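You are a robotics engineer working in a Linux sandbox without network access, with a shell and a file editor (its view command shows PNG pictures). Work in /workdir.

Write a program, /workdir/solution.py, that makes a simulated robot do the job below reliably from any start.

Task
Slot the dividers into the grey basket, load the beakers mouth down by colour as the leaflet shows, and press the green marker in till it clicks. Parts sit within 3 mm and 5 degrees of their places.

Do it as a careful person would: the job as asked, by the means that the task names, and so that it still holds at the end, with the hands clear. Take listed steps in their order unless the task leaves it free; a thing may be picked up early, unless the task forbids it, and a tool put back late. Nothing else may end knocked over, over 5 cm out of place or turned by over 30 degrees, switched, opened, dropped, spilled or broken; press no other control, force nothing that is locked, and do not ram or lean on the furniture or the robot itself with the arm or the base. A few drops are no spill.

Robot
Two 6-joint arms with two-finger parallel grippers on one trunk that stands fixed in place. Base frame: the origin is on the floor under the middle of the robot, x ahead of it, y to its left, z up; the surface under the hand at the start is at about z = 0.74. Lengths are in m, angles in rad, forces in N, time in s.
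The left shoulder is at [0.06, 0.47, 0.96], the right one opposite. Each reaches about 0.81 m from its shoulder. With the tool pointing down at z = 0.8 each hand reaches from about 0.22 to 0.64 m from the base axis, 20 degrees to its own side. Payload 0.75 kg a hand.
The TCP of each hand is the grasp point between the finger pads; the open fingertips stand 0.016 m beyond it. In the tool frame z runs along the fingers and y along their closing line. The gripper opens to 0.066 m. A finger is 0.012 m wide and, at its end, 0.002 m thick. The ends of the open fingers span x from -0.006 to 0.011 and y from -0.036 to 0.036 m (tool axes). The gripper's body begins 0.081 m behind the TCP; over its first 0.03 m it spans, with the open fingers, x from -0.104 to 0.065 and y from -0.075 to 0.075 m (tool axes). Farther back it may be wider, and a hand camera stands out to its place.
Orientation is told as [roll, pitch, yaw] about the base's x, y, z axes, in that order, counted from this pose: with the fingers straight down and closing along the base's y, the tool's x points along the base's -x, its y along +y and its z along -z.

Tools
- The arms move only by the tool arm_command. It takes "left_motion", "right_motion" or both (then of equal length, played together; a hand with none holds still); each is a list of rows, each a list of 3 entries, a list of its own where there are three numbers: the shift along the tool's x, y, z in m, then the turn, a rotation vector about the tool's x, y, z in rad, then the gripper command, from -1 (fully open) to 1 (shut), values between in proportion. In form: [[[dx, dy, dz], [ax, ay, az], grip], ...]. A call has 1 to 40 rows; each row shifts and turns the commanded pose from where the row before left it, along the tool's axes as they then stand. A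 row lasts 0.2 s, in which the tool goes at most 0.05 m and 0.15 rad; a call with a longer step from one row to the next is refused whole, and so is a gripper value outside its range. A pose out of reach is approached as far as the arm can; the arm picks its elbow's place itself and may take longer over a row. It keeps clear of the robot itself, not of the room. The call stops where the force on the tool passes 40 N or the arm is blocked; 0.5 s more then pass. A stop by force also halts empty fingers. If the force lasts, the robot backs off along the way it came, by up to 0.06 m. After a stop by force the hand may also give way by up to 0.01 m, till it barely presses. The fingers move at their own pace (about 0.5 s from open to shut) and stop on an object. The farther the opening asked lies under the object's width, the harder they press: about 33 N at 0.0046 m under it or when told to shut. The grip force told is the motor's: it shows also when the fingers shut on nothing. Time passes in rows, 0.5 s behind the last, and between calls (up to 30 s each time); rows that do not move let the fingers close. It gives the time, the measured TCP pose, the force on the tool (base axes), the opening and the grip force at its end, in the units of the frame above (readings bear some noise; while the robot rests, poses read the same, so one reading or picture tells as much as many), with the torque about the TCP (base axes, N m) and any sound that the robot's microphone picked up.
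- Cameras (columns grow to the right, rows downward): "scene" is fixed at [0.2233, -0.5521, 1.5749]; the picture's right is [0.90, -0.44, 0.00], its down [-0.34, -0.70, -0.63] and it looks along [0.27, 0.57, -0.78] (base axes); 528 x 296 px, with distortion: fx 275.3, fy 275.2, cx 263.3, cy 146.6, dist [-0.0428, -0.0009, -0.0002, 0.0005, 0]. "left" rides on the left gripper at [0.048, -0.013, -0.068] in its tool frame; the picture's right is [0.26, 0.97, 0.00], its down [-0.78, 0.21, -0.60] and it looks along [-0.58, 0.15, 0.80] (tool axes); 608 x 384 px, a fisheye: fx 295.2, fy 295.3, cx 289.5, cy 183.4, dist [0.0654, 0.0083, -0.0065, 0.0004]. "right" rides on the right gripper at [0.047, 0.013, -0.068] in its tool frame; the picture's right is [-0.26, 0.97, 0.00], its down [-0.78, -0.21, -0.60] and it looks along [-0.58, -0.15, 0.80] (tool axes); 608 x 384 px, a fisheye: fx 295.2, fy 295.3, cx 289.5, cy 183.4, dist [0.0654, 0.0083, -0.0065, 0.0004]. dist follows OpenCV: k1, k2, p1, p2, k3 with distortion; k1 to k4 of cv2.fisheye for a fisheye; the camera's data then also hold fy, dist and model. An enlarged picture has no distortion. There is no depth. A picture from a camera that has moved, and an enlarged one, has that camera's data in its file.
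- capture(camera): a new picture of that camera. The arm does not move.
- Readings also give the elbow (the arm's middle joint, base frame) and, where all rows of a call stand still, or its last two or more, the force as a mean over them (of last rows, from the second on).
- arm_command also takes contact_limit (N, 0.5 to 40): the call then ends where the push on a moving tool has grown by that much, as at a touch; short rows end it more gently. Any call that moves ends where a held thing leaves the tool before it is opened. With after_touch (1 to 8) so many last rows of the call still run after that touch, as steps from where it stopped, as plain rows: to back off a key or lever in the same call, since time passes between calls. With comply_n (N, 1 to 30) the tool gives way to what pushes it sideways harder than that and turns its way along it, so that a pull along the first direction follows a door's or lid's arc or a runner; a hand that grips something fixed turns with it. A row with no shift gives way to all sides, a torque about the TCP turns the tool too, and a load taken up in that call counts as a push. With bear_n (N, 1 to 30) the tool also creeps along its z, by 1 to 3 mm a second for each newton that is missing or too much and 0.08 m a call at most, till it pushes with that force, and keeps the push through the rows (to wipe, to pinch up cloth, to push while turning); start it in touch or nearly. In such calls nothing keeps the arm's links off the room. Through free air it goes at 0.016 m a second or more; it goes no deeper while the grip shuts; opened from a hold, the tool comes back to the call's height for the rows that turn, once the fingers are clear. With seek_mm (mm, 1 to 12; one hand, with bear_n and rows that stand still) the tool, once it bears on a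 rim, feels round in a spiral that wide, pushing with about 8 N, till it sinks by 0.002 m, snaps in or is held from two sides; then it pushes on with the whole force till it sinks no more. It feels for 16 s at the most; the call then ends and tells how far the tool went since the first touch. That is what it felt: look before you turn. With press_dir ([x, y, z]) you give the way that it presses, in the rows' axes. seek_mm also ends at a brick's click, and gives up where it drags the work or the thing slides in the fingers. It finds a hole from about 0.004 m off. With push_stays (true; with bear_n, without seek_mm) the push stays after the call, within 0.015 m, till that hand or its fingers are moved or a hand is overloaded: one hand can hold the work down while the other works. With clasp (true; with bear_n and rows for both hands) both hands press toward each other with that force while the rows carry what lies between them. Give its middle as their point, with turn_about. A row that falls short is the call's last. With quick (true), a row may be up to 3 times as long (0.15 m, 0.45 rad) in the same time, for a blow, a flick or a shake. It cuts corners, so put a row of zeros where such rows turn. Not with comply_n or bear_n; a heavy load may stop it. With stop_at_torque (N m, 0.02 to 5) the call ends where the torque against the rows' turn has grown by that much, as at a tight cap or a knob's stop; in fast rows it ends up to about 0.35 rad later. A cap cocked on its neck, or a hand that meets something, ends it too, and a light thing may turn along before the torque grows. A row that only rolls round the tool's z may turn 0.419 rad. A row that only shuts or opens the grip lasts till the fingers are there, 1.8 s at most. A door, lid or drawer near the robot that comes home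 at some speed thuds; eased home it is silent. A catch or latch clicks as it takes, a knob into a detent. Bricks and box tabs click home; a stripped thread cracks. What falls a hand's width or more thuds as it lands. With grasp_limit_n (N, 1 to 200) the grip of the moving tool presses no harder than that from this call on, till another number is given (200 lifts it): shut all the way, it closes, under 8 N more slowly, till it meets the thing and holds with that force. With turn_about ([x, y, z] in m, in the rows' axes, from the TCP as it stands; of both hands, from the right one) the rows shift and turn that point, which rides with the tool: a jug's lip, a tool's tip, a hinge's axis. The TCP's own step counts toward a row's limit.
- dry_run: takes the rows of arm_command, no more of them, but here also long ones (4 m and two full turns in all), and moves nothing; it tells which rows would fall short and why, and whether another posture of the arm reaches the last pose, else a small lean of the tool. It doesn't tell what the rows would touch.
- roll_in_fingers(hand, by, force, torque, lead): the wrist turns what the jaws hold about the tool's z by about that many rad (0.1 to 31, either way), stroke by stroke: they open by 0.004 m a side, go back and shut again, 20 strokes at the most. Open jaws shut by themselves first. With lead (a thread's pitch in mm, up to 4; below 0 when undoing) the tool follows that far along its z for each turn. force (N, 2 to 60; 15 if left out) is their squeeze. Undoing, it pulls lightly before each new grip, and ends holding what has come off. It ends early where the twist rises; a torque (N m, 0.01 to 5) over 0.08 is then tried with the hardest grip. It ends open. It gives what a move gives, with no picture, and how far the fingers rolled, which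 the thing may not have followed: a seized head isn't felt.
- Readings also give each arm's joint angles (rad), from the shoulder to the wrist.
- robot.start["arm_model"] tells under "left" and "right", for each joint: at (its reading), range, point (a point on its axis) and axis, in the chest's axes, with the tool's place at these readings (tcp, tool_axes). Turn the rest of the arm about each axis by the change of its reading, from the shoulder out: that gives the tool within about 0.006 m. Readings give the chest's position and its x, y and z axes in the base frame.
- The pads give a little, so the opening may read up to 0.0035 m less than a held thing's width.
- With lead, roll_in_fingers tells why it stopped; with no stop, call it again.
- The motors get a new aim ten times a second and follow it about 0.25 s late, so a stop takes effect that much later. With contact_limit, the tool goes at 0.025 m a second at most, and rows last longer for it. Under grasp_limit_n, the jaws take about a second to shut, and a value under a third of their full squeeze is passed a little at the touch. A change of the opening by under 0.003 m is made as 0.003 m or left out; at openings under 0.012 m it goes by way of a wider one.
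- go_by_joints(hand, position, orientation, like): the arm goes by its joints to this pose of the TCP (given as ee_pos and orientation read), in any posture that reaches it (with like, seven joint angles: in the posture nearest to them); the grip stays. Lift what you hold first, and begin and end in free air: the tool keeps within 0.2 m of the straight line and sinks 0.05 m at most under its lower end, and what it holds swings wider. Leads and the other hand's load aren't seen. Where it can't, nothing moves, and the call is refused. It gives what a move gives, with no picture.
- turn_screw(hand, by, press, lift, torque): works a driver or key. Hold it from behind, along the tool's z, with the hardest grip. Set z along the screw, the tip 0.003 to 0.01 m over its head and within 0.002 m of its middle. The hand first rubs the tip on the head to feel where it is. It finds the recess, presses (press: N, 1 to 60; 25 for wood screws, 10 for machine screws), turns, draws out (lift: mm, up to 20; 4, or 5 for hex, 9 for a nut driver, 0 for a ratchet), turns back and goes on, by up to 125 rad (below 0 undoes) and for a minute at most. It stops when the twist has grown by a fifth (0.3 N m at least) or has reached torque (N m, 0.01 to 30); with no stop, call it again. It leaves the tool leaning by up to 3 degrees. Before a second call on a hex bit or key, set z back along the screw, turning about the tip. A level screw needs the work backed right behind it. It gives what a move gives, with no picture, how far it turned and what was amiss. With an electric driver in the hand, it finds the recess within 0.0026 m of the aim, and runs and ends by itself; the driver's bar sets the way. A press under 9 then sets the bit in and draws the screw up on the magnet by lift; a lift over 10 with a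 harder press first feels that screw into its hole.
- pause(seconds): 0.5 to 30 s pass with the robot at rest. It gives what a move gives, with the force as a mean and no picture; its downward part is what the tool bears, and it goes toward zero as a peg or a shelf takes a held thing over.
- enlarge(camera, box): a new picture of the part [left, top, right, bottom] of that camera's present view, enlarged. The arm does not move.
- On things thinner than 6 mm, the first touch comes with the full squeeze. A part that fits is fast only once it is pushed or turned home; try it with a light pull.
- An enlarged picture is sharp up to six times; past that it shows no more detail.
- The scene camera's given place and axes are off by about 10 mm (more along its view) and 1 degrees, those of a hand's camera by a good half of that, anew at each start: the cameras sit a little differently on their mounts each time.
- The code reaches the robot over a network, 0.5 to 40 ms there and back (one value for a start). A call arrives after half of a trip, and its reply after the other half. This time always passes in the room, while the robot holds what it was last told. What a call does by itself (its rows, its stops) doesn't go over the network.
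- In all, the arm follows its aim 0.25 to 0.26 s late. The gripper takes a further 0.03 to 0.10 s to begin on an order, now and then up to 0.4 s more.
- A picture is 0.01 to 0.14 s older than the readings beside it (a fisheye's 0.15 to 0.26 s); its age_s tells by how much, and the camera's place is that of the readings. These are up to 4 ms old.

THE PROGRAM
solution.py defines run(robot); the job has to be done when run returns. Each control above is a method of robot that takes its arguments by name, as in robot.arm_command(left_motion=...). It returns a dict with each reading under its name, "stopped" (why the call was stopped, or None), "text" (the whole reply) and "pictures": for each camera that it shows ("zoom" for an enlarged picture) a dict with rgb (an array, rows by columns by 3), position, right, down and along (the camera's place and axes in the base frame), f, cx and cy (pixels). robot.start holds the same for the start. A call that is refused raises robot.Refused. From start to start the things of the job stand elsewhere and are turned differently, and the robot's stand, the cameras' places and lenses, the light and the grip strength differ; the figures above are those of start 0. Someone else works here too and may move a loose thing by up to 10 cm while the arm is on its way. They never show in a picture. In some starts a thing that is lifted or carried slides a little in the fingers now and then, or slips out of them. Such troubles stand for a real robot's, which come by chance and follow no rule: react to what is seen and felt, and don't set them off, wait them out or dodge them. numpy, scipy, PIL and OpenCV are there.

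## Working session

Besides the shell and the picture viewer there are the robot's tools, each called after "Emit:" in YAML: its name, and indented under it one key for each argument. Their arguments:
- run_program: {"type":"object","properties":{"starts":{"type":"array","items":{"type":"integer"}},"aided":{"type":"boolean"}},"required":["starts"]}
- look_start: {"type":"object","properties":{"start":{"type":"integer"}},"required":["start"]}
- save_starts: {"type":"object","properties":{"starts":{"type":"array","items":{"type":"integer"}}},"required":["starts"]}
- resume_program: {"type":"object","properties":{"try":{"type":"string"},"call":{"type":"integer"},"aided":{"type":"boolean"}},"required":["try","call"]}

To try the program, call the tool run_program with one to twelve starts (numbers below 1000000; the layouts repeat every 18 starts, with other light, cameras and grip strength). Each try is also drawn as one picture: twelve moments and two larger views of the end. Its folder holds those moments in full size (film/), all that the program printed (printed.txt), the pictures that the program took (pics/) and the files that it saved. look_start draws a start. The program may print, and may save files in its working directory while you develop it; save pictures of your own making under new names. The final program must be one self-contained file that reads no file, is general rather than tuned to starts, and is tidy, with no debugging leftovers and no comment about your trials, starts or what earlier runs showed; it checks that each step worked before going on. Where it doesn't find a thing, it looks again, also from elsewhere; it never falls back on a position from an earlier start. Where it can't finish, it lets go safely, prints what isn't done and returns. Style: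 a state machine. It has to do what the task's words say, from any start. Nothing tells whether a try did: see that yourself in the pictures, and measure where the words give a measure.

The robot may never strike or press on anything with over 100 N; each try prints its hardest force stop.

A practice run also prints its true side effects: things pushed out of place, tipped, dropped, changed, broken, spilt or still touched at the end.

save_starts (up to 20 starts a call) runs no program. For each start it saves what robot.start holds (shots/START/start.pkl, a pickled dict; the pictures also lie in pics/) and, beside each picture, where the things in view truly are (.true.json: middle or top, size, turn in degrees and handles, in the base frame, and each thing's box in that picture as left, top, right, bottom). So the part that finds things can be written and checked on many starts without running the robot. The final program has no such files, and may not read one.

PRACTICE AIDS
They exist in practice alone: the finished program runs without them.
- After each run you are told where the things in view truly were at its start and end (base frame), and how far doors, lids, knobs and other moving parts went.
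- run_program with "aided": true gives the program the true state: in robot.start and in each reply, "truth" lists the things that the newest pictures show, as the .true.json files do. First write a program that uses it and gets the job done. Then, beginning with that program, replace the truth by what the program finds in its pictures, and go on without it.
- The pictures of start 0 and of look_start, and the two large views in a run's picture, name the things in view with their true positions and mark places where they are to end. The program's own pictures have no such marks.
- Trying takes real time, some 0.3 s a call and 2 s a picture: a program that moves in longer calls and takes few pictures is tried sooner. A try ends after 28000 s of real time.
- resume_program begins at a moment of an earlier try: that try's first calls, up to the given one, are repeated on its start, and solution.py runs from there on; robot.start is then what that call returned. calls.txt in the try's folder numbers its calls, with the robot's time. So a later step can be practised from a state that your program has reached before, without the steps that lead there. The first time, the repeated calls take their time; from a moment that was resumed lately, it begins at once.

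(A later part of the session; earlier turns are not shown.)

View /tmp/a.png

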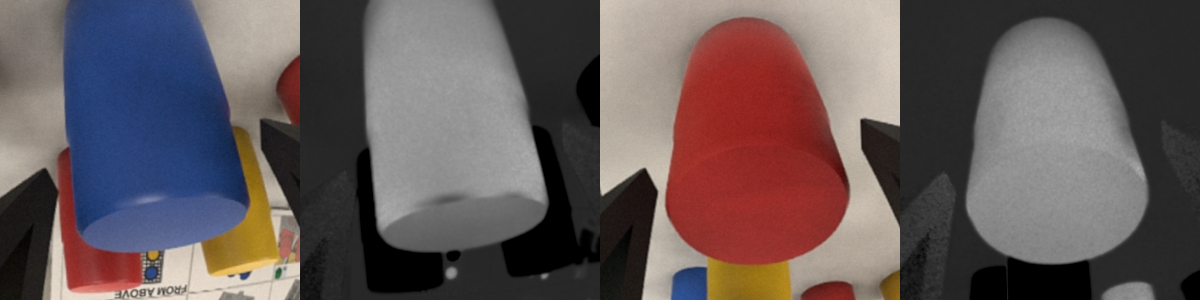

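```bash
cd /workdir && wc -l src/* dev/* && cat build.sh && cat src/p1_geometry.py
```

```text
   125 src/p1_geometry.py
   356 src/p2_vision.py
   285 src/p3_parts.py
   326 src/p4_arm.py
   139 src/p5_scene.py
    71 dev/base.py
    17 dev/e1.py
    21 dev/e2.py
    44 dev/e3.py
    32 dev/fing.py
    67 dev/fing2.py
  3817 dev/kin.pkl
    42 dev/kin.py
    24 dev/lay.py
    32 dev/lib.py
    79 dev/meas1.py
    55 dev/meas2.py
    33 dev/meas3.py
    13 dev/meas4.py
    27 dev/meas5.py
    12 dev/mont.py
    22 dev/reach.py
    15 dev/st.py
    11 dev/t_b.py
    14 dev/t_b2.py
    26 dev/t_basket.py
    17 dev/t_fric.py
    21 dev/t_kin.py
    45 dev/t_kin2.py
    44 dev/vis0.py
    47 dev/wrap.py
    37 dev/x1.py
    23 dev/x2.py
    76 dev/x3.py
  6015 total
#!/bin/bash
# build.sh            -> final program;  build.sh dev [extra.py] -> with logging (and another run())
cd /workdir
if [ "$1" = dev ]; then cat src/p*.py $2 dev/wrap.py > solution.py
else cat src/p*.py | grep -v -E '^\s*(say|note)\(' > solution.py; fi
python3 -m py_compile solution.py && rm -rf __pycache__ && wc -l solution.py
"""Slots four dividers into the basket, loads nine beakers by colour and presses the marker home.

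The joint readings are only roughly right, so every grasp and every insertion is aimed with the
camera of the hand that does it: models of the parts are fitted to the edges in its pictures.
"""
import functools
import itertools

import cv2
import numpy as np
from scipy.spatial.transform import Rotation

# ----------------------------------------------------------------------------------------------
# Dimensions (m)
# ----------------------------------------------------------------------------------------------

TABLE = 0.74

# Basket frame: origin on the table under the middle of the floor, the marker's boss towards -y.
BASKET_HALF = np.array([0.1175, 0.110])
WALL = 0.007
RIM = 0.052
FLOOR = 0.006
GRID_PITCH = np.array([0.015, 0.014])
GRID_HOLE = np.array([0.0098, 0.0089])
CELL_PITCH = np.array([0.075, 0.070])
BOSS = np.array([[-0.015, -0.136, 0.0], [0.015, -0.110, RIM]])
SOCKET = np.array([0.0, -0.123, RIM])
SOCKET_RADIUS = 0.00475

# Divider frame: origin in the middle of the lower edge, x along it, z up.
DIVIDER_LENGTH = {'black': 0.219, 'white': 0.204}
DIVIDER_PITCH = {'black': 0.075, 'white': 0.070}
DIVIDER_HEIGHT = 0.044
DIVIDER_THICKNESS = 0.004
STAND_PITCH = 0.052
STAND_FLOOR = 0.006

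# Beaker and marker frames: origin in the middle of the mouth or of the cap's underside, z up.
BEAKER_HEIGHT = 0.088
BEAKER_RADII = (0.0285, 0.022)
CAP_HEIGHT = 0.015
CAP_RADIUS = 0.011
PIN_LENGTH = 0.010
BLOCK_HEIGHT = 0.014

UP = np.array([0.0, 0.0, 1.0])
TOOL_DOWN = np.diag([-1.0, 1.0, -1.0])
HALF_TURN = np.diag([-1.0, -1.0, 1.0, 1.0])


# ----------------------------------------------------------------------------------------------
# Rigid transforms
# ----------------------------------------------------------------------------------------------

def pose(rotation=None, position=(0, 0, 0)):
    T = np.eye(4)
    if rotation is not None:
        T[:3, :3] = rotation
    T[:3, 3] = position
    return T


def shift(*vector):
    return pose(None, np.ravel(vector))


def inverse(T):
    return pose(T[:3, :3].T, -T[:3, :3].T @ T[:3, 3])


def rot(vector):
    return Rotation.from_rotvec(np.array(vector, float)).as_matrix()


def rotvec(R):
    return Rotation.from_matrix(R[:3, :3]).as_rotvec()


def small_pose(x):
    """The pose of a 6-vector: shift, then rotation vector."""
    return pose(rot(x[3:6]), x[:3])


def pose_vector(T):
    return np.r_[T[:3, 3], rotvec(T)]


def flat_pose(x, y, yaw, z=TABLE):
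    return pose(rot([0, 0, yaw]), [x, y, z])


def yaw_of(T):
    return np.arctan2(T[1, 0], T[0, 0])


def lean_of(T):
    return np.arccos(np.clip(T[2, 2], -1, 1))


def apply(T, points):
    return np.asarray(points) @ T[:3, :3].T + T[:3, 3]


def unit(v):
    return v / (np.linalg.norm(v, axis=-1, keepdims=True) + 1e-12)


def wrap(angle, period=2 * np.pi):
    return (angle + period / 2) % period - period / 2


def heading(angle):
    return np.stack([np.cos(angle), np.sin(angle), np.zeros_like(angle, float)], -1)


def tool_rotation(yaw, tilt=0.0):
    """Fingers down, then swung by tilt towards the direction yaw; they close across that direction."""
    return rot([0, 0, yaw]) @ rot([0, -tilt, 0]) @ TOOL_DOWN


def box_corners(box):
    return np.array(list(itertools.product(*np.transpose(box))))
```

```bash
cd /workdir && cat src/p2_vision.py
```

```text
# ----------------------------------------------------------------------------------------------
# Pictures and edge models
# ----------------------------------------------------------------------------------------------

def lookup(image, uv):
    """Interpolated values of an image at any array of pixel positions."""
    flat = np.float32(uv).reshape(-1, 2)
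    count = len(flat)
    grid = np.zeros((-(-count // 1024) * 1024 + 1024, 2), np.float32)
    grid[:count] = flat
    values = cv2.remap(image, grid.reshape(-1, 1024, 2), None, cv2.INTER_LINEAR, borderMode=cv2.BORDER_REPLICATE)
    return values.reshape((-1,) + image.shape[2:])[:count].reshape(uv.shape[:-1] + image.shape[2:])


class View:
    """A picture, its lens, the camera's pose and a mask of the pixels that are not to be used."""

    def __init__(self, picture):
        self.rgb = picture['rgb']
        self.size = np.array(self.rgb.shape[1::-1])
        self.focal = np.array([picture['f'], picture.get('fy', picture['f'])])
        self.centre = np.array([picture['cx'], picture['cy']])
        self.lens = picture.get('model')
        self.dist = picture.get('dist')
        axes = np.transpose([picture['right'], picture['down'], picture['along']])
        self.pose = pose(Rotation.from_matrix(axes).as_matrix(), picture['position'])
        self.log_rgb = np.log(cv2.GaussianBlur(np.float32(self.rgb), (0, 0), 0.7) + 8)
        self.grey = np.log(cv2.GaussianBlur(np.float32(self.rgb).mean(2), (0, 0), 0.7) + 15)
        self.blocked = np.zeros(self.rgb.shape[:2], np.uint8)

    def colours(self):
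        return Colours(self)

    def _stretch(self, t):
        k, t2 = self.dist, t * t
        if self.lens == 'fisheye':
            return 1 + t2 * (k[0] + t2 * (k[1] + t2 * (k[2] + t2 * k[3])))
        return 1 + np.minimum(t2, 2) * (k[0] + np.minimum(t2, 2) * k[1]) if self.lens else 1

    def project(self, points):
        """Pixels of points given in the camera's frame."""
        r = np.hypot(points[..., 0], points[..., 1]) + 1e-12
        if self.lens == 'fisheye':
            t = np.minimum(np.arctan2(r, points[..., 2]), 1.8)
        else:
            t = r / np.maximum(points[..., 2], 1e-4)
        return points[..., :2] * (t * self._stretch(t) / r)[..., None] * self.focal + self.centre

    def rays(self, uv):
        """Unit directions of pixels, in the camera's frame."""
        xy = (np.asarray(uv, float) - self.centre) / self.focal
        r = np.linalg.norm(xy, axis=-1, keepdims=True) + 1e-12
        t = r
        for _ in range(8):
            t = r / self._stretch(t)
        angle = t if self.lens == 'fisheye' else np.arctan(t)
        return np.concatenate([xy / r * np.sin(angle), np.cos(angle)], -1)

    def pixels_of(self, points):
        """Pixels of points given in the base frame."""
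        return self.project(apply(inverse(self.pose), points))

    def ground(self, uv, z):
        """Where pixels meet the level plane at height z, in the base frame."""
        rays = self.rays(uv) @ self.pose[:3, :3].T
        return self.pose[:3, 3] + rays * ((z - self.pose[2, 3]) / np.minimum(rays[..., 2:], -1e-3))

    def inside(self, uv, margin=4):
        return np.all((uv >= margin) & (uv < self.size - 1 - margin), -1)

    def usable(self, uv):
        return self.inside(uv) & (lookup(self.blocked, uv) == 0)

    def outline(self, points):
        """Mask of the convex hull of points given in the camera's frame."""
        i, j = np.triu_indices(len(points), 1)
        steps = np.linspace(0, 1, 9)[:, None, None]
        dense = (points[i] + steps * (points[j] - points[i])).reshape(-1, 3)
        dense = dense[dense[:, 2] > 0.003]
        mask = np.zeros_like(self.blocked)
        if len(dense) > 2:
            cv2.fillConvexPoly(mask, cv2.convexHull(np.int32(np.clip(self.project(dense), -4000, 4000))), 255)
        return mask

    def block(self, mask, margin=4):
        disc = cv2.getStructuringElement(cv2.MORPH_ELLIPSE, (2 * margin + 1,) * 2)
        self.blocked |= cv2.dilate(np.uint8(mask > 0) * 255, disc)


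class Edges:
    """Sample points on the edges of a part, in its own frame.

    Each has a direction, the normal of the face that must look at the camera (or zeros), the way to
    its brighter side (or zeros) and a weight for telling the right match from a wrong one.
    """

    def __init__(self, rows=None):
        self.rows = np.zeros((0, 13)) if rows is None else rows

    point = property(lambda self: self.rows[:, 0:3])
    along = property(lambda self: self.rows[:, 3:6])
    face = property(lambda self: self.rows[:, 6:9])
    bright = property(lambda self: self.rows[:, 9:12])
    weight = property(lambda self: self.rows[:, 12])

    def __len__(self):
        return len(self.rows)

    def __getitem__(self, index):
        return Edges(self.rows[index])

    def __add__(self, other):
        return Edges(np.vstack([self.rows, other.rows]))

    def moved(self, T):
        turned = [v @ T[:3, :3].T for v in (self.along, self.face, self.bright)]
        return Edges(np.column_stack([apply(T, self.point), *turned, self.weight]))

    def line(self, a, b, step, face=(0, 0, 0), bright=(0, 0, 0), weight=1.0):
        a, b = np.array(a, float), np.array(b, float)
        count = max(1, round(np.linalg.norm(b - a) / step))
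        points = a + (np.arange(count)[:, None] + 0.5) / count * (b - a)
        rest = np.tile(np.r_[unit(b - a), face, bright, weight], (count, 1))
        self.rows = np.vstack([self.rows, np.hstack([points, rest])])

    def add(self, points, along, bright=(0, 0, 0), weight=1.0):
        rows = np.zeros((len(points), 13))
        rows[:, 0:3], rows[:, 3:6], rows[:, 9:12], rows[:, 12] = points, along, bright, weight
        self.rows = np.vstack([self.rows, rows])

    def rectangle(self, centre, u, v, step, face, outside=0, weight=1.0):
        """Sides of centre +-u +-v; outside is 1 if the outside is the brighter, -1 if the darker."""
        centre, u, v = (np.array(x, float) for x in (centre, u, v))
        for out, side in ((u, v), (-u, v), (v, u), (-v, u)):
            self.line(centre + out - side, centre + out + side, step, face, outside * unit(out), weight)

    def arc(self, radius, z, angles, outside=0):
        out = heading(angles)
        self.add(radius * out + z * UP, heading(angles + np.pi / 2), outside * out)


def edge_frames(view, edges, T):
    """Pixels of the edges, their normals towards the brighter side, and which have such a side."""
    placed = edges.moved(T)
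    uv = view.project(placed.point)
    tangent = unit(view.project(placed.point + 1e-4 * placed.along) - uv)
    normal = tangent[:, ::-1] * [-1, 1]
    side = ((view.project(placed.point + 1e-4 * placed.bright) - uv) * normal).sum(1)
    return uv, normal * np.where(side < 0, -1, 1)[:, None], edges.bright.any(1)


def find_steps(image, uv, normal, signed, span, enough):
    """Offset and strength of the nearest good step in the image along each normal."""
    offsets = np.arange(-span - 1.5, span + 1.6, 0.5)
    line = uv[:, None] + normal[:, None] * offsets[:, None]
    tangent = (normal[:, ::-1] * [-1, 1])[:, None]
    profile = sum(lookup(image, line + k * tangent) for k in (-1.3, 0, 1.3)) / 3
    slope, offsets = profile[:, 3:] - profile[:, :-3], offsets[1:-2] + 0.25
    slope = np.where(signed[:, None], slope, np.abs(slope))
    peak = (slope[:, 1:-1] >= slope[:, :-2]) & (slope[:, 1:-1] > slope[:, 2:])
    merit = peak * np.clip(slope[:, 1:-1], 0, enough) * np.exp(-0.5 * (offsets[1:-1] / span) ** 2)
    rows, best = np.arange(len(uv)), merit.argmax(1) + 1
    before, top, after = (slope[rows, best + k] for k in (-1, 0, 1))
    fine = 0.25 * (before - after) / np.minimum(before - 2 * top + after, -1e-9)
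    return offsets[best] + np.clip(fine, -0.5, 0.5), np.where(merit.max(1) > 0, top, 0)


def pose_jacobian(view, points, normal, T):
    """Change of the points' pixels along their normals with a small motion in the part's frame."""
    uv = view.project(apply(T, points))
    slope = np.stack([((view.project(apply(T, points + 1e-5 * e)) - uv) * normal).sum(1) for e in np.eye(3)], 1) / 1e-5
    return np.hstack([slope, np.cross(points, slope)])


class Fit:
    """A part's pose in the camera's frame, how sure it is, and the share of edges that matched."""

    def __init__(self, T, information, match, count):
        self.T, self.information, self.match, self.count = T, information, match, count


def sureness(*sigma):
    """The information matrix of a pose with these doubts along and about its axes."""
    return np.diag(np.array(sigma, float) ** -2)


def fit_edges(view, shape, T, sigma, spans, image=None, faint=0.025, enough=0.2):
    """Refines the pose T of a part in the camera's frame; sigma tells how far T may be off.

    shape(T) gives the edges that are to be seen at a pose.
    """
    image = view.grey if image is None else image
    start, prior = T, sureness(*sigma) if np.ndim(sigma) == 1 else sigma
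    information, match, count = np.zeros((6, 6)), 0.0, 0
    for span in spans:
        edges = shape(T)
        if len(edges) < 8:
            return Fit(T, np.zeros((6, 6)), 0.0, 0)
        uv, normal, signed = edge_frames(view, edges, T)
        offset, strength = find_steps(image, uv, normal, signed, span, enough)
        target, found = uv + normal * offset[:, None], strength > faint
        for _ in range(4):
            error = ((target - view.project(apply(T, edges.point))) * normal).sum(1)
            weight = found / (1 + (error / (0.3 * span)) ** 2) ** 2 / max(0.6, 0.4 * span) ** 2
            J = pose_jacobian(view, edges.point, normal, T)
            information = J.T @ (J * weight[:, None])
            pull = J.T @ (weight * error) - prior @ pose_vector(inverse(start) @ T)
            T = T @ small_pose(np.linalg.solve(information + prior, pull))
        good = found & (np.abs(error) < 0.8 * view.focal[0] / 300)
        match, count = good @ edges.weight / edges.weight.sum(), int(good.sum())
    return Fit(T, information, match, count)


def search_edges(view, edges, T, moves, blur, image=None, enough=0.15):
    """Scores poses T @ move by the contrast that they put under the edges."""
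    image = cv2.GaussianBlur(view.grey if image is None else image, (0, 0), blur)
    slopes = np.dstack([cv2.Sobel(image, cv2.CV_32F, *d) for d in ((1, 0), (0, 1))]) * blur * 0.31
    slopes[view.blocked > 0] = 0
    slopes[[0, -1]] = slopes[:, [0, -1]] = 0
    _, normal, signed = edge_frames(view, edges, T)
    scores = []
    for chunk in np.array_split(T @ moves, 1 + len(moves) * len(edges) // 200000):
        points = np.einsum('kij,nj->kni', chunk[:, :3, :3], edges.point) + chunk[:, None, :3, 3]
        slope = lookup(slopes, view.project(points))
        across = (slope * normal).sum(-1)
        sideways = np.abs((slope * normal[:, ::-1] * [-1, 1]).sum(-1))
        merit = np.clip(np.where(signed, across, np.abs(across)) - sideways, -enough, enough)
        scores.append(merit @ edges.weight / edges.weight.sum() / enough)
    return np.concatenate(scores)


def level_moves(reach, step, turn=0.0, turn_step=1.0):
    """A lattice of shifts and turns in a part's level plane."""
    ticks = np.arange(-round(reach / step), round(reach / step) + 1) * step
    turns = np.arange(-round(turn / turn_step), round(turn / turn_step) + 1) * turn_step
    x, y, yaw = (m.ravel() for m in np.meshgrid(ticks, ticks, turns))
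    moves = np.tile(np.eye(4), (len(x), 1, 1))
    moves[:, :3, :3] = rot(np.outer(yaw, UP))
    moves[:, 0, 3], moves[:, 1, 3] = x, y
    return moves


def best_apart(moves, scores, count, distance):
    """The best moves that lie at least some way from each other."""
    chosen, scores = [], scores.copy()
    for _ in range(count):
        best = scores.argmax()
        if scores[best] == -np.inf:
            break
        chosen.append(moves[best])
        scores[np.linalg.norm(moves[:, :3, 3] - moves[best, :3, 3], axis=1) < distance] = -np.inf
    return chosen


class Plan:
    """A view laid out on a level plane of the base frame: rows along x, columns along y."""

    def __init__(self, view, z, low=(0.10, -0.70), high=(0.95, 0.85), step=0.004):
        self.low, self.step = np.array(low), step
        x, y = np.meshgrid(*(np.arange(a, b, step) for a, b in zip(low, high)), indexing='ij')
        points = apply(inverse(view.pose), np.dstack([x, y, np.full_like(x, z)]))
        self.uv = view.project(points)
        self.seen = view.usable(self.uv) & (points[..., 2] > 0.02)

    def of(self, image):
        return lookup(image, self.uv) * self.seen

    def match(self, image, template, half, yaws, count, apart, least):
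        """Best (x, y, yaw) for a pattern template(x, y) of the given half size."""
        ticks = np.arange(-round(half / self.step), round(half / self.step) + 1) * self.step
        x, y = np.meshgrid(ticks, ticks, indexing='ij')
        scores = []
        for yaw in yaws:
            kernel = np.float32(template(x * np.cos(yaw) + y * np.sin(yaw), y * np.cos(yaw) - x * np.sin(yaw)))
            kernel /= kernel[kernel > 0].sum()
            scores.append(cv2.filter2D(np.float32(image), -1, kernel, borderType=cv2.BORDER_CONSTANT))
        best, turn = np.max(scores, 0), np.argmax(scores, 0)
        cells = [tuple(np.int32((spot - self.low) / self.step + 0.5)) for spot in self.peaks(best, count, apart, least)]
        return [(*(self.low + np.array(cell) * self.step), yaws[turn[cell]]) for cell in cells]

    def peaks(self, score, count, apart, least):
        """The (x, y) of the highest scores that lie some way apart."""
        score, found = np.float32(score).copy(), []
        while len(found) < count and score.max() > least:
            i, j = np.unravel_index(score.argmax(), score.shape)
            found.append(self.low + np.array([i, j]) * self.step)
            cv2.circle(score, (int(j), int(i)), round(apart / self.step), -1e9, -1)
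        return found


class Colours:
    """A view's colours, taken against the table's so that light and colour cast drop out."""

    def __init__(self, view):
        rgb = view.log_rgb
        level = rgb.mean(2)
        plain = (np.ptp(rgb, axis=2) < 0.4) & (view.blocked == 0)
        plain &= level >= np.percentile(level[plain], 75) if plain.any() else True
        table = np.median(rgb[plain], 0) if plain.any() else np.full(3, 5.2)
        self.level = level - table.mean()
        red, green, blue = np.moveaxis(rgb - table, 2, 0)
        self.strength = {'red': red - np.maximum(green, blue) - np.abs(green - blue),
                         'yellow': np.minimum(red, green + 0.2) - blue,
                         'blue': blue - red,
                         'green': green - np.maximum(red, blue)}
        self.vivid = np.ptp(rgb - table, axis=2)
        self.cold = blue - red

    def mask(self, colour):
        return self.strength[colour] > {'red': 0.35, 'yellow': 0.85, 'blue': 0.6, 'green': 0.25}[colour]


# ----------------------------------------------------------------------------------------------
# The fingers, as the hand's own camera sees them
# ----------------------------------------------------------------------------------------------

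# One finger in the tool's frame, y counted outwards from the tip's inner face.
FINGER_LINES = (((0.01399, 0.01397, -0.01246), (0.00842, 0.00239, 0.01453)),
                ((0.00485, 0.0001, 0.01544), (-0.00355, 0.0001, 0.01462)),
                ((-0.00179, 0.00021, 0.01349), (-0.02196, 0.00583, -0.04258)))
FINGER_HULLS = (((0.007, 0, 0.016), (0.007, 0.0025, 0.016), (-0.003, 0, 0.016), (0.015, 0.016, -0.016),
                 (0.016, 0.003, -0.016), (-0.026, 0.007, -0.05), (-0.026, 0.03, -0.05), (0.018, 0.03, -0.05)),
                tuple((x, y, z) for x, z in ((0.015, -0.016), (0.024, -0.028), (0.027, -0.037), (0.022, -0.05),
                                             (0.02, -0.075), (-0.026, -0.075), (-0.026, -0.05))
                      for y in (0.005, 0.016 if z > -0.02 else 0.03)))


def finger_points(points, side, gap):
    return (np.array(points) + [0, gap / 2, 0]) * [1, side, 1]


def block_fingers(view, mount, gap):
    for side in (-1, 1):
        for hull in FINGER_HULLS:
            view.block(view.outline(apply(inverse(mount), finger_points(hull, side, gap))), 5)


def finger_edges(gap):
    edges = Edges()
    for side in (-1, 1):
        for line, step, out in zip(FINGER_LINES, (0.002, 0.0011, 0.0024), ((0, side, 1), UP, (-1, -side, 0))):
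            a, b = finger_points(line, side, gap)
            edges.line(a + 0.08 * (b - a), b - 0.08 * (b - a), step, bright=out)
    return edges


def fit_mount(view, nominal, gap):
    """The tool's pose in the camera's frame, from the outline of the open fingers."""
    edges, T = finger_edges(gap), inverse(nominal)
    ticks = np.arange(-12, 13) * 0.001
    moves = np.array([shift(nominal[:3, :3] @ [x, y, 1.8 * z]) for x, y, z in itertools.product(ticks, repeat=3)])
    T = T @ moves[search_edges(view, edges, T, moves, 1.8, enough=0.6).argmax()]
    return fit_edges(view, lambda T: edges, T, [0.004] * 3 + [0.008] * 3, (4, 2.5, 1.5, 1.5), faint=0.1, enough=0.6)
```

```bash
cd /workdir && cat src/p3_parts.py
```

```text
# ----------------------------------------------------------------------------------------------
# The parts
# ----------------------------------------------------------------------------------------------

def boxes_hide(boxes, points, eye):
    """Which points have one of the boxes between them and the eye."""
    hidden = np.zeros(len(points), bool)
    way = eye - points + 1e-12
    for low, high in boxes:
        a, b = (low + 3e-4 - points) / way, (high - 3e-4 - points) / way
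        near, far = np.minimum(a, b).max(1), np.maximum(a, b).min(1)
        hidden |= (near < far) & (far > 0) & (near < 1)
    return hidden


def box_distance(box, points):
    return np.max(np.maximum(box[0] - points, points - box[1]), -1)


class Part:
    """A thing on the table: its pose T in the base frame, its looks and the room that it takes."""

    faint, enough, spacing = 0.025, 0.2, 0

    def __init__(self, name, T):
        self.name, self.T = name, T

    place = property(lambda self: self.T[:3, 3])

    def image(self, view):
        return view.grey

    def hides(self, points, eye):
        return boxes_hide(self.boxes, points, eye)

    def clearance(self, points):
        """How far points of the base frame stay from the part."""
        local = apply(inverse(self.T), points)
        return np.min([box_distance(box, local) for box in self.boxes], 0)

    def visible(self, view, T, others, edges=None):
        """The edges that a view shows if the part's pose in the camera's frame is T."""
        eye = inverse(T)[:3, 3]
        edges = self.edges(eye) if edges is None else edges
        edges = edges[((unit(eye - edges.point) * edges.face).sum(1) > 0.08) | ~edges.face.any(1)]
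        edges = edges[view.usable(view.project(apply(T, edges.point)))]
        if self.spacing:
            placed = edges.moved(T)
            length = np.linalg.norm(view.project(placed.point + self.spacing * placed.along) - view.project(placed.point), axis=1)
            edges = edges[(edges.point @ [711.3, 1013.7, 1309.1]) % 1 < length / 2.5]
        for other in others:
            if other is not self:
                into = inverse(other.T) @ view.pose
                edges = edges[~other.hides(apply(into @ T, edges.point), into[:3, 3])]
        return edges

    def scale(self, view, T):
        """Pixels a metre at the part."""
        return view.focal[0] / np.linalg.norm(apply(T, self.middle))

    def refine(self, view, T, others, sigma, doubt=0.002):
        """Fits the part near the pose T in the camera's frame."""
        least = max(1.2, view.focal[0] / 500)
        spans = np.geomspace(np.clip(doubt * self.scale(view, T), 2 * least, 25), least, 5)
        return fit_edges(view, lambda T: self.visible(view, T, others), T, sigma, spans, self.image(view),
                         self.faint, self.enough)

    def search(self, view, T, others, moves, step, count=1):
        """The best of the poses T @ move, which lie about a step apart."""
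        edges = self.visible(view, T, others)
        if len(edges) < 8:
            return [T]
        blur = np.clip(0.6 * step * self.scale(view, T), 1, 8)
        scores = search_edges(view, edges[::1 + len(edges) // 400], T, moves, blur, self.image(view), self.enough)
        return [T @ move for move in best_apart(moves, scores, count, 4 * step)]

    def share(self, view, T, others, edges=None):
        """How many edges a view could show of the part at the pose T, and the share that it does show."""
        edges = self.visible(view, T, others, edges)
        if not len(edges):
            return 0, 0.0
        uv, normal, signed = edge_frames(view, edges, T)
        near = max(1, view.focal[0] / 400)
        offset, strength = find_steps(self.image(view), uv, normal, signed, 2 * near, self.enough)
        return len(edges), np.mean((np.abs(offset) < near) & (strength > 1.5 * self.faint))


class Basket(Part):
    """The body's edges leave out the boss, so that they fit from both ends."""

    middle = RIM / 2 * UP

    def __init__(self, T):
        super().__init__('basket', T)
        self.body, self.boss, self.boxes = Edges(), Edges(), [BOSS]
        for i, j in itertools.product(range(-6, 7), repeat=2):
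            self.body.rectangle([*(GRID_PITCH * [i, j]), FLOOR], [GRID_HOLE[0] / 2, 0, 0], [0, GRID_HOLE[1] / 2, 0],
                                1, UP, 1, 0.4)
        for axis, sign in itertools.product((0, 1), (-1, 1)):
            self._add_wall(axis, sign * np.eye(3)[axis], np.eye(3)[1 - axis])
        self.boss.arc(SOCKET_RADIUS, 0, np.arange(16) * np.pi / 8, 1)
        self.boss = self.boss.moved(shift(SOCKET))
        (x, y0, _), (_, y1, _) = BOSS
        for a, b in (((x, y0 + 0.003), (x, y1 - 0.003)), ((-x, y0 + 0.003), (-x, y1 - 0.003)),
                     ((x + 0.003, y0), (-x - 0.003, y0))):
            self.boss.line([*a, RIM], [*b, RIM], 0.003)

    def _add_wall(self, axis, out, along):
        outer, half, pitch = BASKET_HALF[axis], BASKET_HALF[1 - axis], CELL_PITCH[1 - axis]
        inner, top = outer - WALL, RIM * UP
        for a, b in ((-half, -0.016), (0.016, half)) if axis else ((-half, half),):
            self.body.line(out * outer + along * a + top, out * outer + along * b + top, 0.005)
        self.body.line(out * inner - along * (half - WALL) + top, out * inner + along * (half - WALL) + top, 0.005)
        for cell, k in itertools.product((-1, 1) if axis else (-1, 0, 1), (-1, 0, 1)):
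            for depth, face in ((inner, -out), (outer, out)):
                self.body.rectangle(out * depth + along * (cell * pitch + k * 0.014) + 0.0273 * UP,
                                    along * 0.004, 0.0133 * UP, 0.009, face, weight=0.6)
        for groove, k in itertools.product((-0.5, 0.5), (-0.0077, -0.0027, 0.0027, 0.0077)):
            foot = out * (inner - 0.005) + along * (groove * pitch + k)
            self.body.line(foot + 0.01 * UP, foot + 0.045 * UP, 0.009, -out, weight=0.6)
        corners = np.array([out * inner - along * half, out * outer + along * half + top])
        self.boxes.append(np.array([corners.min(0), corners.max(0)]))

    def edges(self, eye):
        return self.body[~self.hides(self.body.point, eye)]

    def fit(self, view, T, others, doubt=0.003, tilt=0.01):
        """Fits the basket near the pose T in the camera's frame, which may be off by doubt and tilt."""
        def shape(T):
            edges = self.visible(view, T, others)
            return edges[view.colours.vivid[tuple(np.int32(view.project(apply(T, edges.point)) + 0.5).T[::-1])] < 0.5]

        def outline(T):
            edges = shape(T)
            return edges[edges.weight >= 1]

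        edges = outline(T) if doubt > 0.012 else shape(T)
        if len(edges) < 30:
            return Fit(T, np.zeros((6, 6)), 0.0, 0)
        scale, step = self.scale(view, T), max(0.0015, doubt / 8)
        moves = level_moves(doubt, step, min(4 * doubt, 0.1), step / 0.11)
        scores = search_edges(view, edges[::1 + len(edges) // 400], T, moves, max(1.0, 0.6 * step * scale))
        sigma = [doubt + 0.002] * 3 + [tilt, tilt, tilt + 2 * doubt]
        fits = []
        for move in best_apart(moves, scores, 1 if doubt < 0.005 else 3, 0.006):
            start = T @ move
            if tilt > 0.02:
                start = fit_edges(view, outline, start, sigma, np.array([7, 5, 3, 2]) * 0.001 * scale, enough=0.4).T
            fits.append(fit_edges(view, shape, start, sigma, (max(2.5, 0.0025 * scale), 2.5, 1.5, 1.2)))
        best = max(fits, key=lambda fit: fit.match)
        if doubt > 0.007 and best.match > 0.4:
            for step in ((1, 0), (-1, 0), (0, 1), (0, -1)):
                fits.append(fit_edges(view, shape, best.T @ shift(*(GRID_PITCH * step), 0), sigma, (2.5, 1.5, 1.2)))
        return max(fits, key=lambda fit: fit.match)

    def boss_evidence(self, view, T, others):
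        """Above zero if the boss is at the end where the pose T has it, below zero if at the other."""
        seen = [self.share(view, T @ turn, others, self.boss) for turn in (np.eye(4), HALF_TURN)]
        here, there = ((share - 0.45) * count / len(self.boss) for count, share in seen)
        return here - there

    @staticmethod
    def candidates(view):
        """Rough (x, y, yaw) of patches that have the basket's size and colour."""
        colours = view.colours
        like = np.clip(np.minimum((-colours.level - 0.12) / 0.15, colours.cold / 0.06), 0, 1)
        like = np.where(colours.vivid > 0.5, 0.5, like * (colours.level > -1.5))
        plan = Plan(view, TABLE + RIM / 2, (0.15, -0.40), (0.85, 0.55))

        def square(x, y):
            size = np.maximum(np.abs(x), np.abs(y))
            return (size < 0.115) - 1.5 * ((size > 0.125) & (size < 0.15))

        return plan.match(plan.of(np.float32(like - 0.4)), square, 0.21, np.arange(18) * np.pi / 36, 2, 0.06, 0.1)


class Divider(Part):
    """A plate with nine windows and two slots, which open upwards in a black one and downwards in a white one."""

    middle, spacing = DIVIDER_HEIGHT / 2 * UP, 0.0015

    def __init__(self, colour, T):
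        super().__init__(colour + ' divider', T)
        self.colour, self.half = colour, DIVIDER_LENGTH[colour] / 2
        pitch, height, thick = DIVIDER_PITCH[colour], DIVIDER_HEIGHT, DIVIDER_THICKNESS / 2
        self.boxes = [np.array([[-self.half, -thick, 0], [self.half, thick, height]])]
        self.windows = np.array([cell * pitch + k * 0.016 for cell in (-1, 0, 1) for k in (-1, 0, 1)])
        self.sides = Edges()
        for x in self.windows:
            self.sides.rectangle([x, 0, 0.022], [0.0045, 0, 0], 0.01 * UP, self.spacing, (0, 0, 0), -1, 0.6)
        slotted, plain, out = (height, 0, UP) if colour == 'black' else (0, height, -UP)
        self.sides.line([0.003 - self.half, 0, plain], [self.half - 0.003, 0, plain], self.spacing, bright=-out)
        self.sides.line([0.006 - pitch / 2, 0, slotted], [pitch / 2 - 0.006, 0, slotted], self.spacing, bright=out)
        for sign in (-1, 1):
            way = np.array([sign, 0, 0])
            self.sides.line(way * (pitch / 2 + 0.006) + slotted * UP, way * (self.half - 0.003) + slotted * UP, self.spacing,
                            bright=out)
            self.sides.line(way * self.half + 0.003 * UP, way * self.half + (height - 0.003) * UP, self.spacing, bright=way)
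            for wall in (-1, 1):
                foot = way * (pitch / 2 + wall * 0.0027) + slotted * UP
                self.sides.line(foot - 0.006 * out, foot - 0.021 * out, self.spacing, bright=-wall * way, weight=0.6)

    def image(self, view):
        return view.grey if self.colour == 'black' else np.ascontiguousarray(view.log_rgb[..., 2])

    def edges(self, eye):
        """Outlines, which lie on the far face where a rim looks at the eye, and the creases before those."""
        sides = self.sides
        near = np.array([0, np.sign(eye[1]) * DIVIDER_THICKNESS / 2, 0])
        sight = eye - sides.point
        facing = (sight * sides.bright).sum(1)
        depth = DIVIDER_THICKNESS * np.abs(sight) / (abs(eye[1]) + 1e-6)
        outer = (np.abs(sides.point[:, 0]) > self.half - 1e-4) | (np.abs(sides.point[:, 2] - 0.022) > 0.0219)
        through = outer | ((depth[:, 0] < 0.0045) & (depth[:, 2] < 0.008))
        wide = np.abs(facing) / np.linalg.norm(sight, axis=1) ** 2 > 2
        outline, crease = Edges(), Edges()
        outline.add(sides.point + np.where(facing > 0, -1, 1)[:, None] * near, sides.along,
                    sides.bright * (through & (self.colour == 'black'))[:, None], sides.weight)
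        crease.add(sides.point + near, sides.along, weight=sides.weight / 2)
        return outline[through | (facing <= 0)] + crease[(facing > 0) & wide]


class Round(Part):
    """A cone on its wide end, told from its background by its colour."""

    faint, enough = 0.06, 0.5

    def __init__(self, name, colour, T, radii, height):
        super().__init__(name, T)
        self.colour, self.radii, self.height, self.middle = colour, radii, height, height / 2 * UP

    def radius(self, z):
        return self.radii[0] + (self.radii[1] - self.radii[0]) * z / self.height

    def image(self, view):
        return np.clip(view.colours.strength[self.colour], -0.1, 3)

    def edges(self, eye):
        bearing, spread = np.arctan2(eye[1], eye[0]), np.hypot(eye[0], eye[1]) + 1e-9
        half = np.arccos(np.clip(self.radius(eye[2]) / spread, -1, 1))
        angles = wrap((np.arange(72) + 0.5) * np.pi / 36)
        edges = Edges()
        for z, outside in ((0, eye[2] < 0), (self.height, eye[2] > self.height)):
            edges.arc(self.radius(z), z, bearing + angles[(np.abs(angles) > half) == outside], -1)
        if 0 < half < np.pi:
            for out in heading(bearing + np.array([half, -half])):
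                edges.line(out * self.radii[0], out * self.radii[1] + self.height * UP, self.radii[0] / 10, bright=-out)
        return edges

    def hides(self, points, eye):
        way = eye - points
        nearest = -(points[:, :2] * way[:, :2]).sum(1) / ((way[:, :2] ** 2).sum(1) + 1e-12)
        ends = (np.array([[0], [self.height]]) - points[:, 2]) / (way[:, 2] + 1e-12)
        first, last = np.maximum(ends.min(0), 0), np.minimum(ends.max(0), 1)
        closest = points + way * np.clip(nearest, first, last)[:, None]
        return (first < last) & (np.hypot(*closest.T[:2]) < self.radius(closest[:, 2]) + 0.002)

    def clearance(self, points):
        x, y, z = np.moveaxis(apply(inverse(self.T), points), -1, 0)
        return np.maximum(np.hypot(x, y) - self.radius(np.clip(z, 0, self.height)), np.maximum(z - self.height, -z))

    def candidates(self, view, floor, count):
        """Rough poses at which the part could stand on a floor, going by colour alone."""
        own = np.float32(view.colours.mask(self.colour))
        covered = np.maximum(own, 0.8 * np.float32(view.colours.vivid > 0.6))
        score = 1.0
        for z, image in ((self.height, own), (self.height / 2, covered), (0, covered)):
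            plan = Plan(view, floor + z, step=self.radii[1] / 7)
            size = 2 * round(0.9 * self.radius(z) / plan.step) + 1
            disc = np.float32(cv2.getStructuringElement(cv2.MORPH_ELLIPSE, (size, size)))
            unseen = np.float32(~plan.seen) * (0.5 if z == self.height else 0.7)
            score = score * cv2.filter2D(plan.of(image) + unseen, -1, disc / disc.sum())
        return [flat_pose(x, y, 0, floor) for x, y in plan.peaks(score, count, 1.2 * self.radii[1], 0.45)]


class Beaker(Round):
    def __init__(self, colour, T):
        super().__init__(colour + ' beaker', colour, T, BEAKER_RADII, BEAKER_HEIGHT)


class Marker(Round):
    def __init__(self, T):
        super().__init__('green marker', 'green', T, (CAP_RADIUS, CAP_RADIUS), CAP_HEIGHT - 0.002)
```

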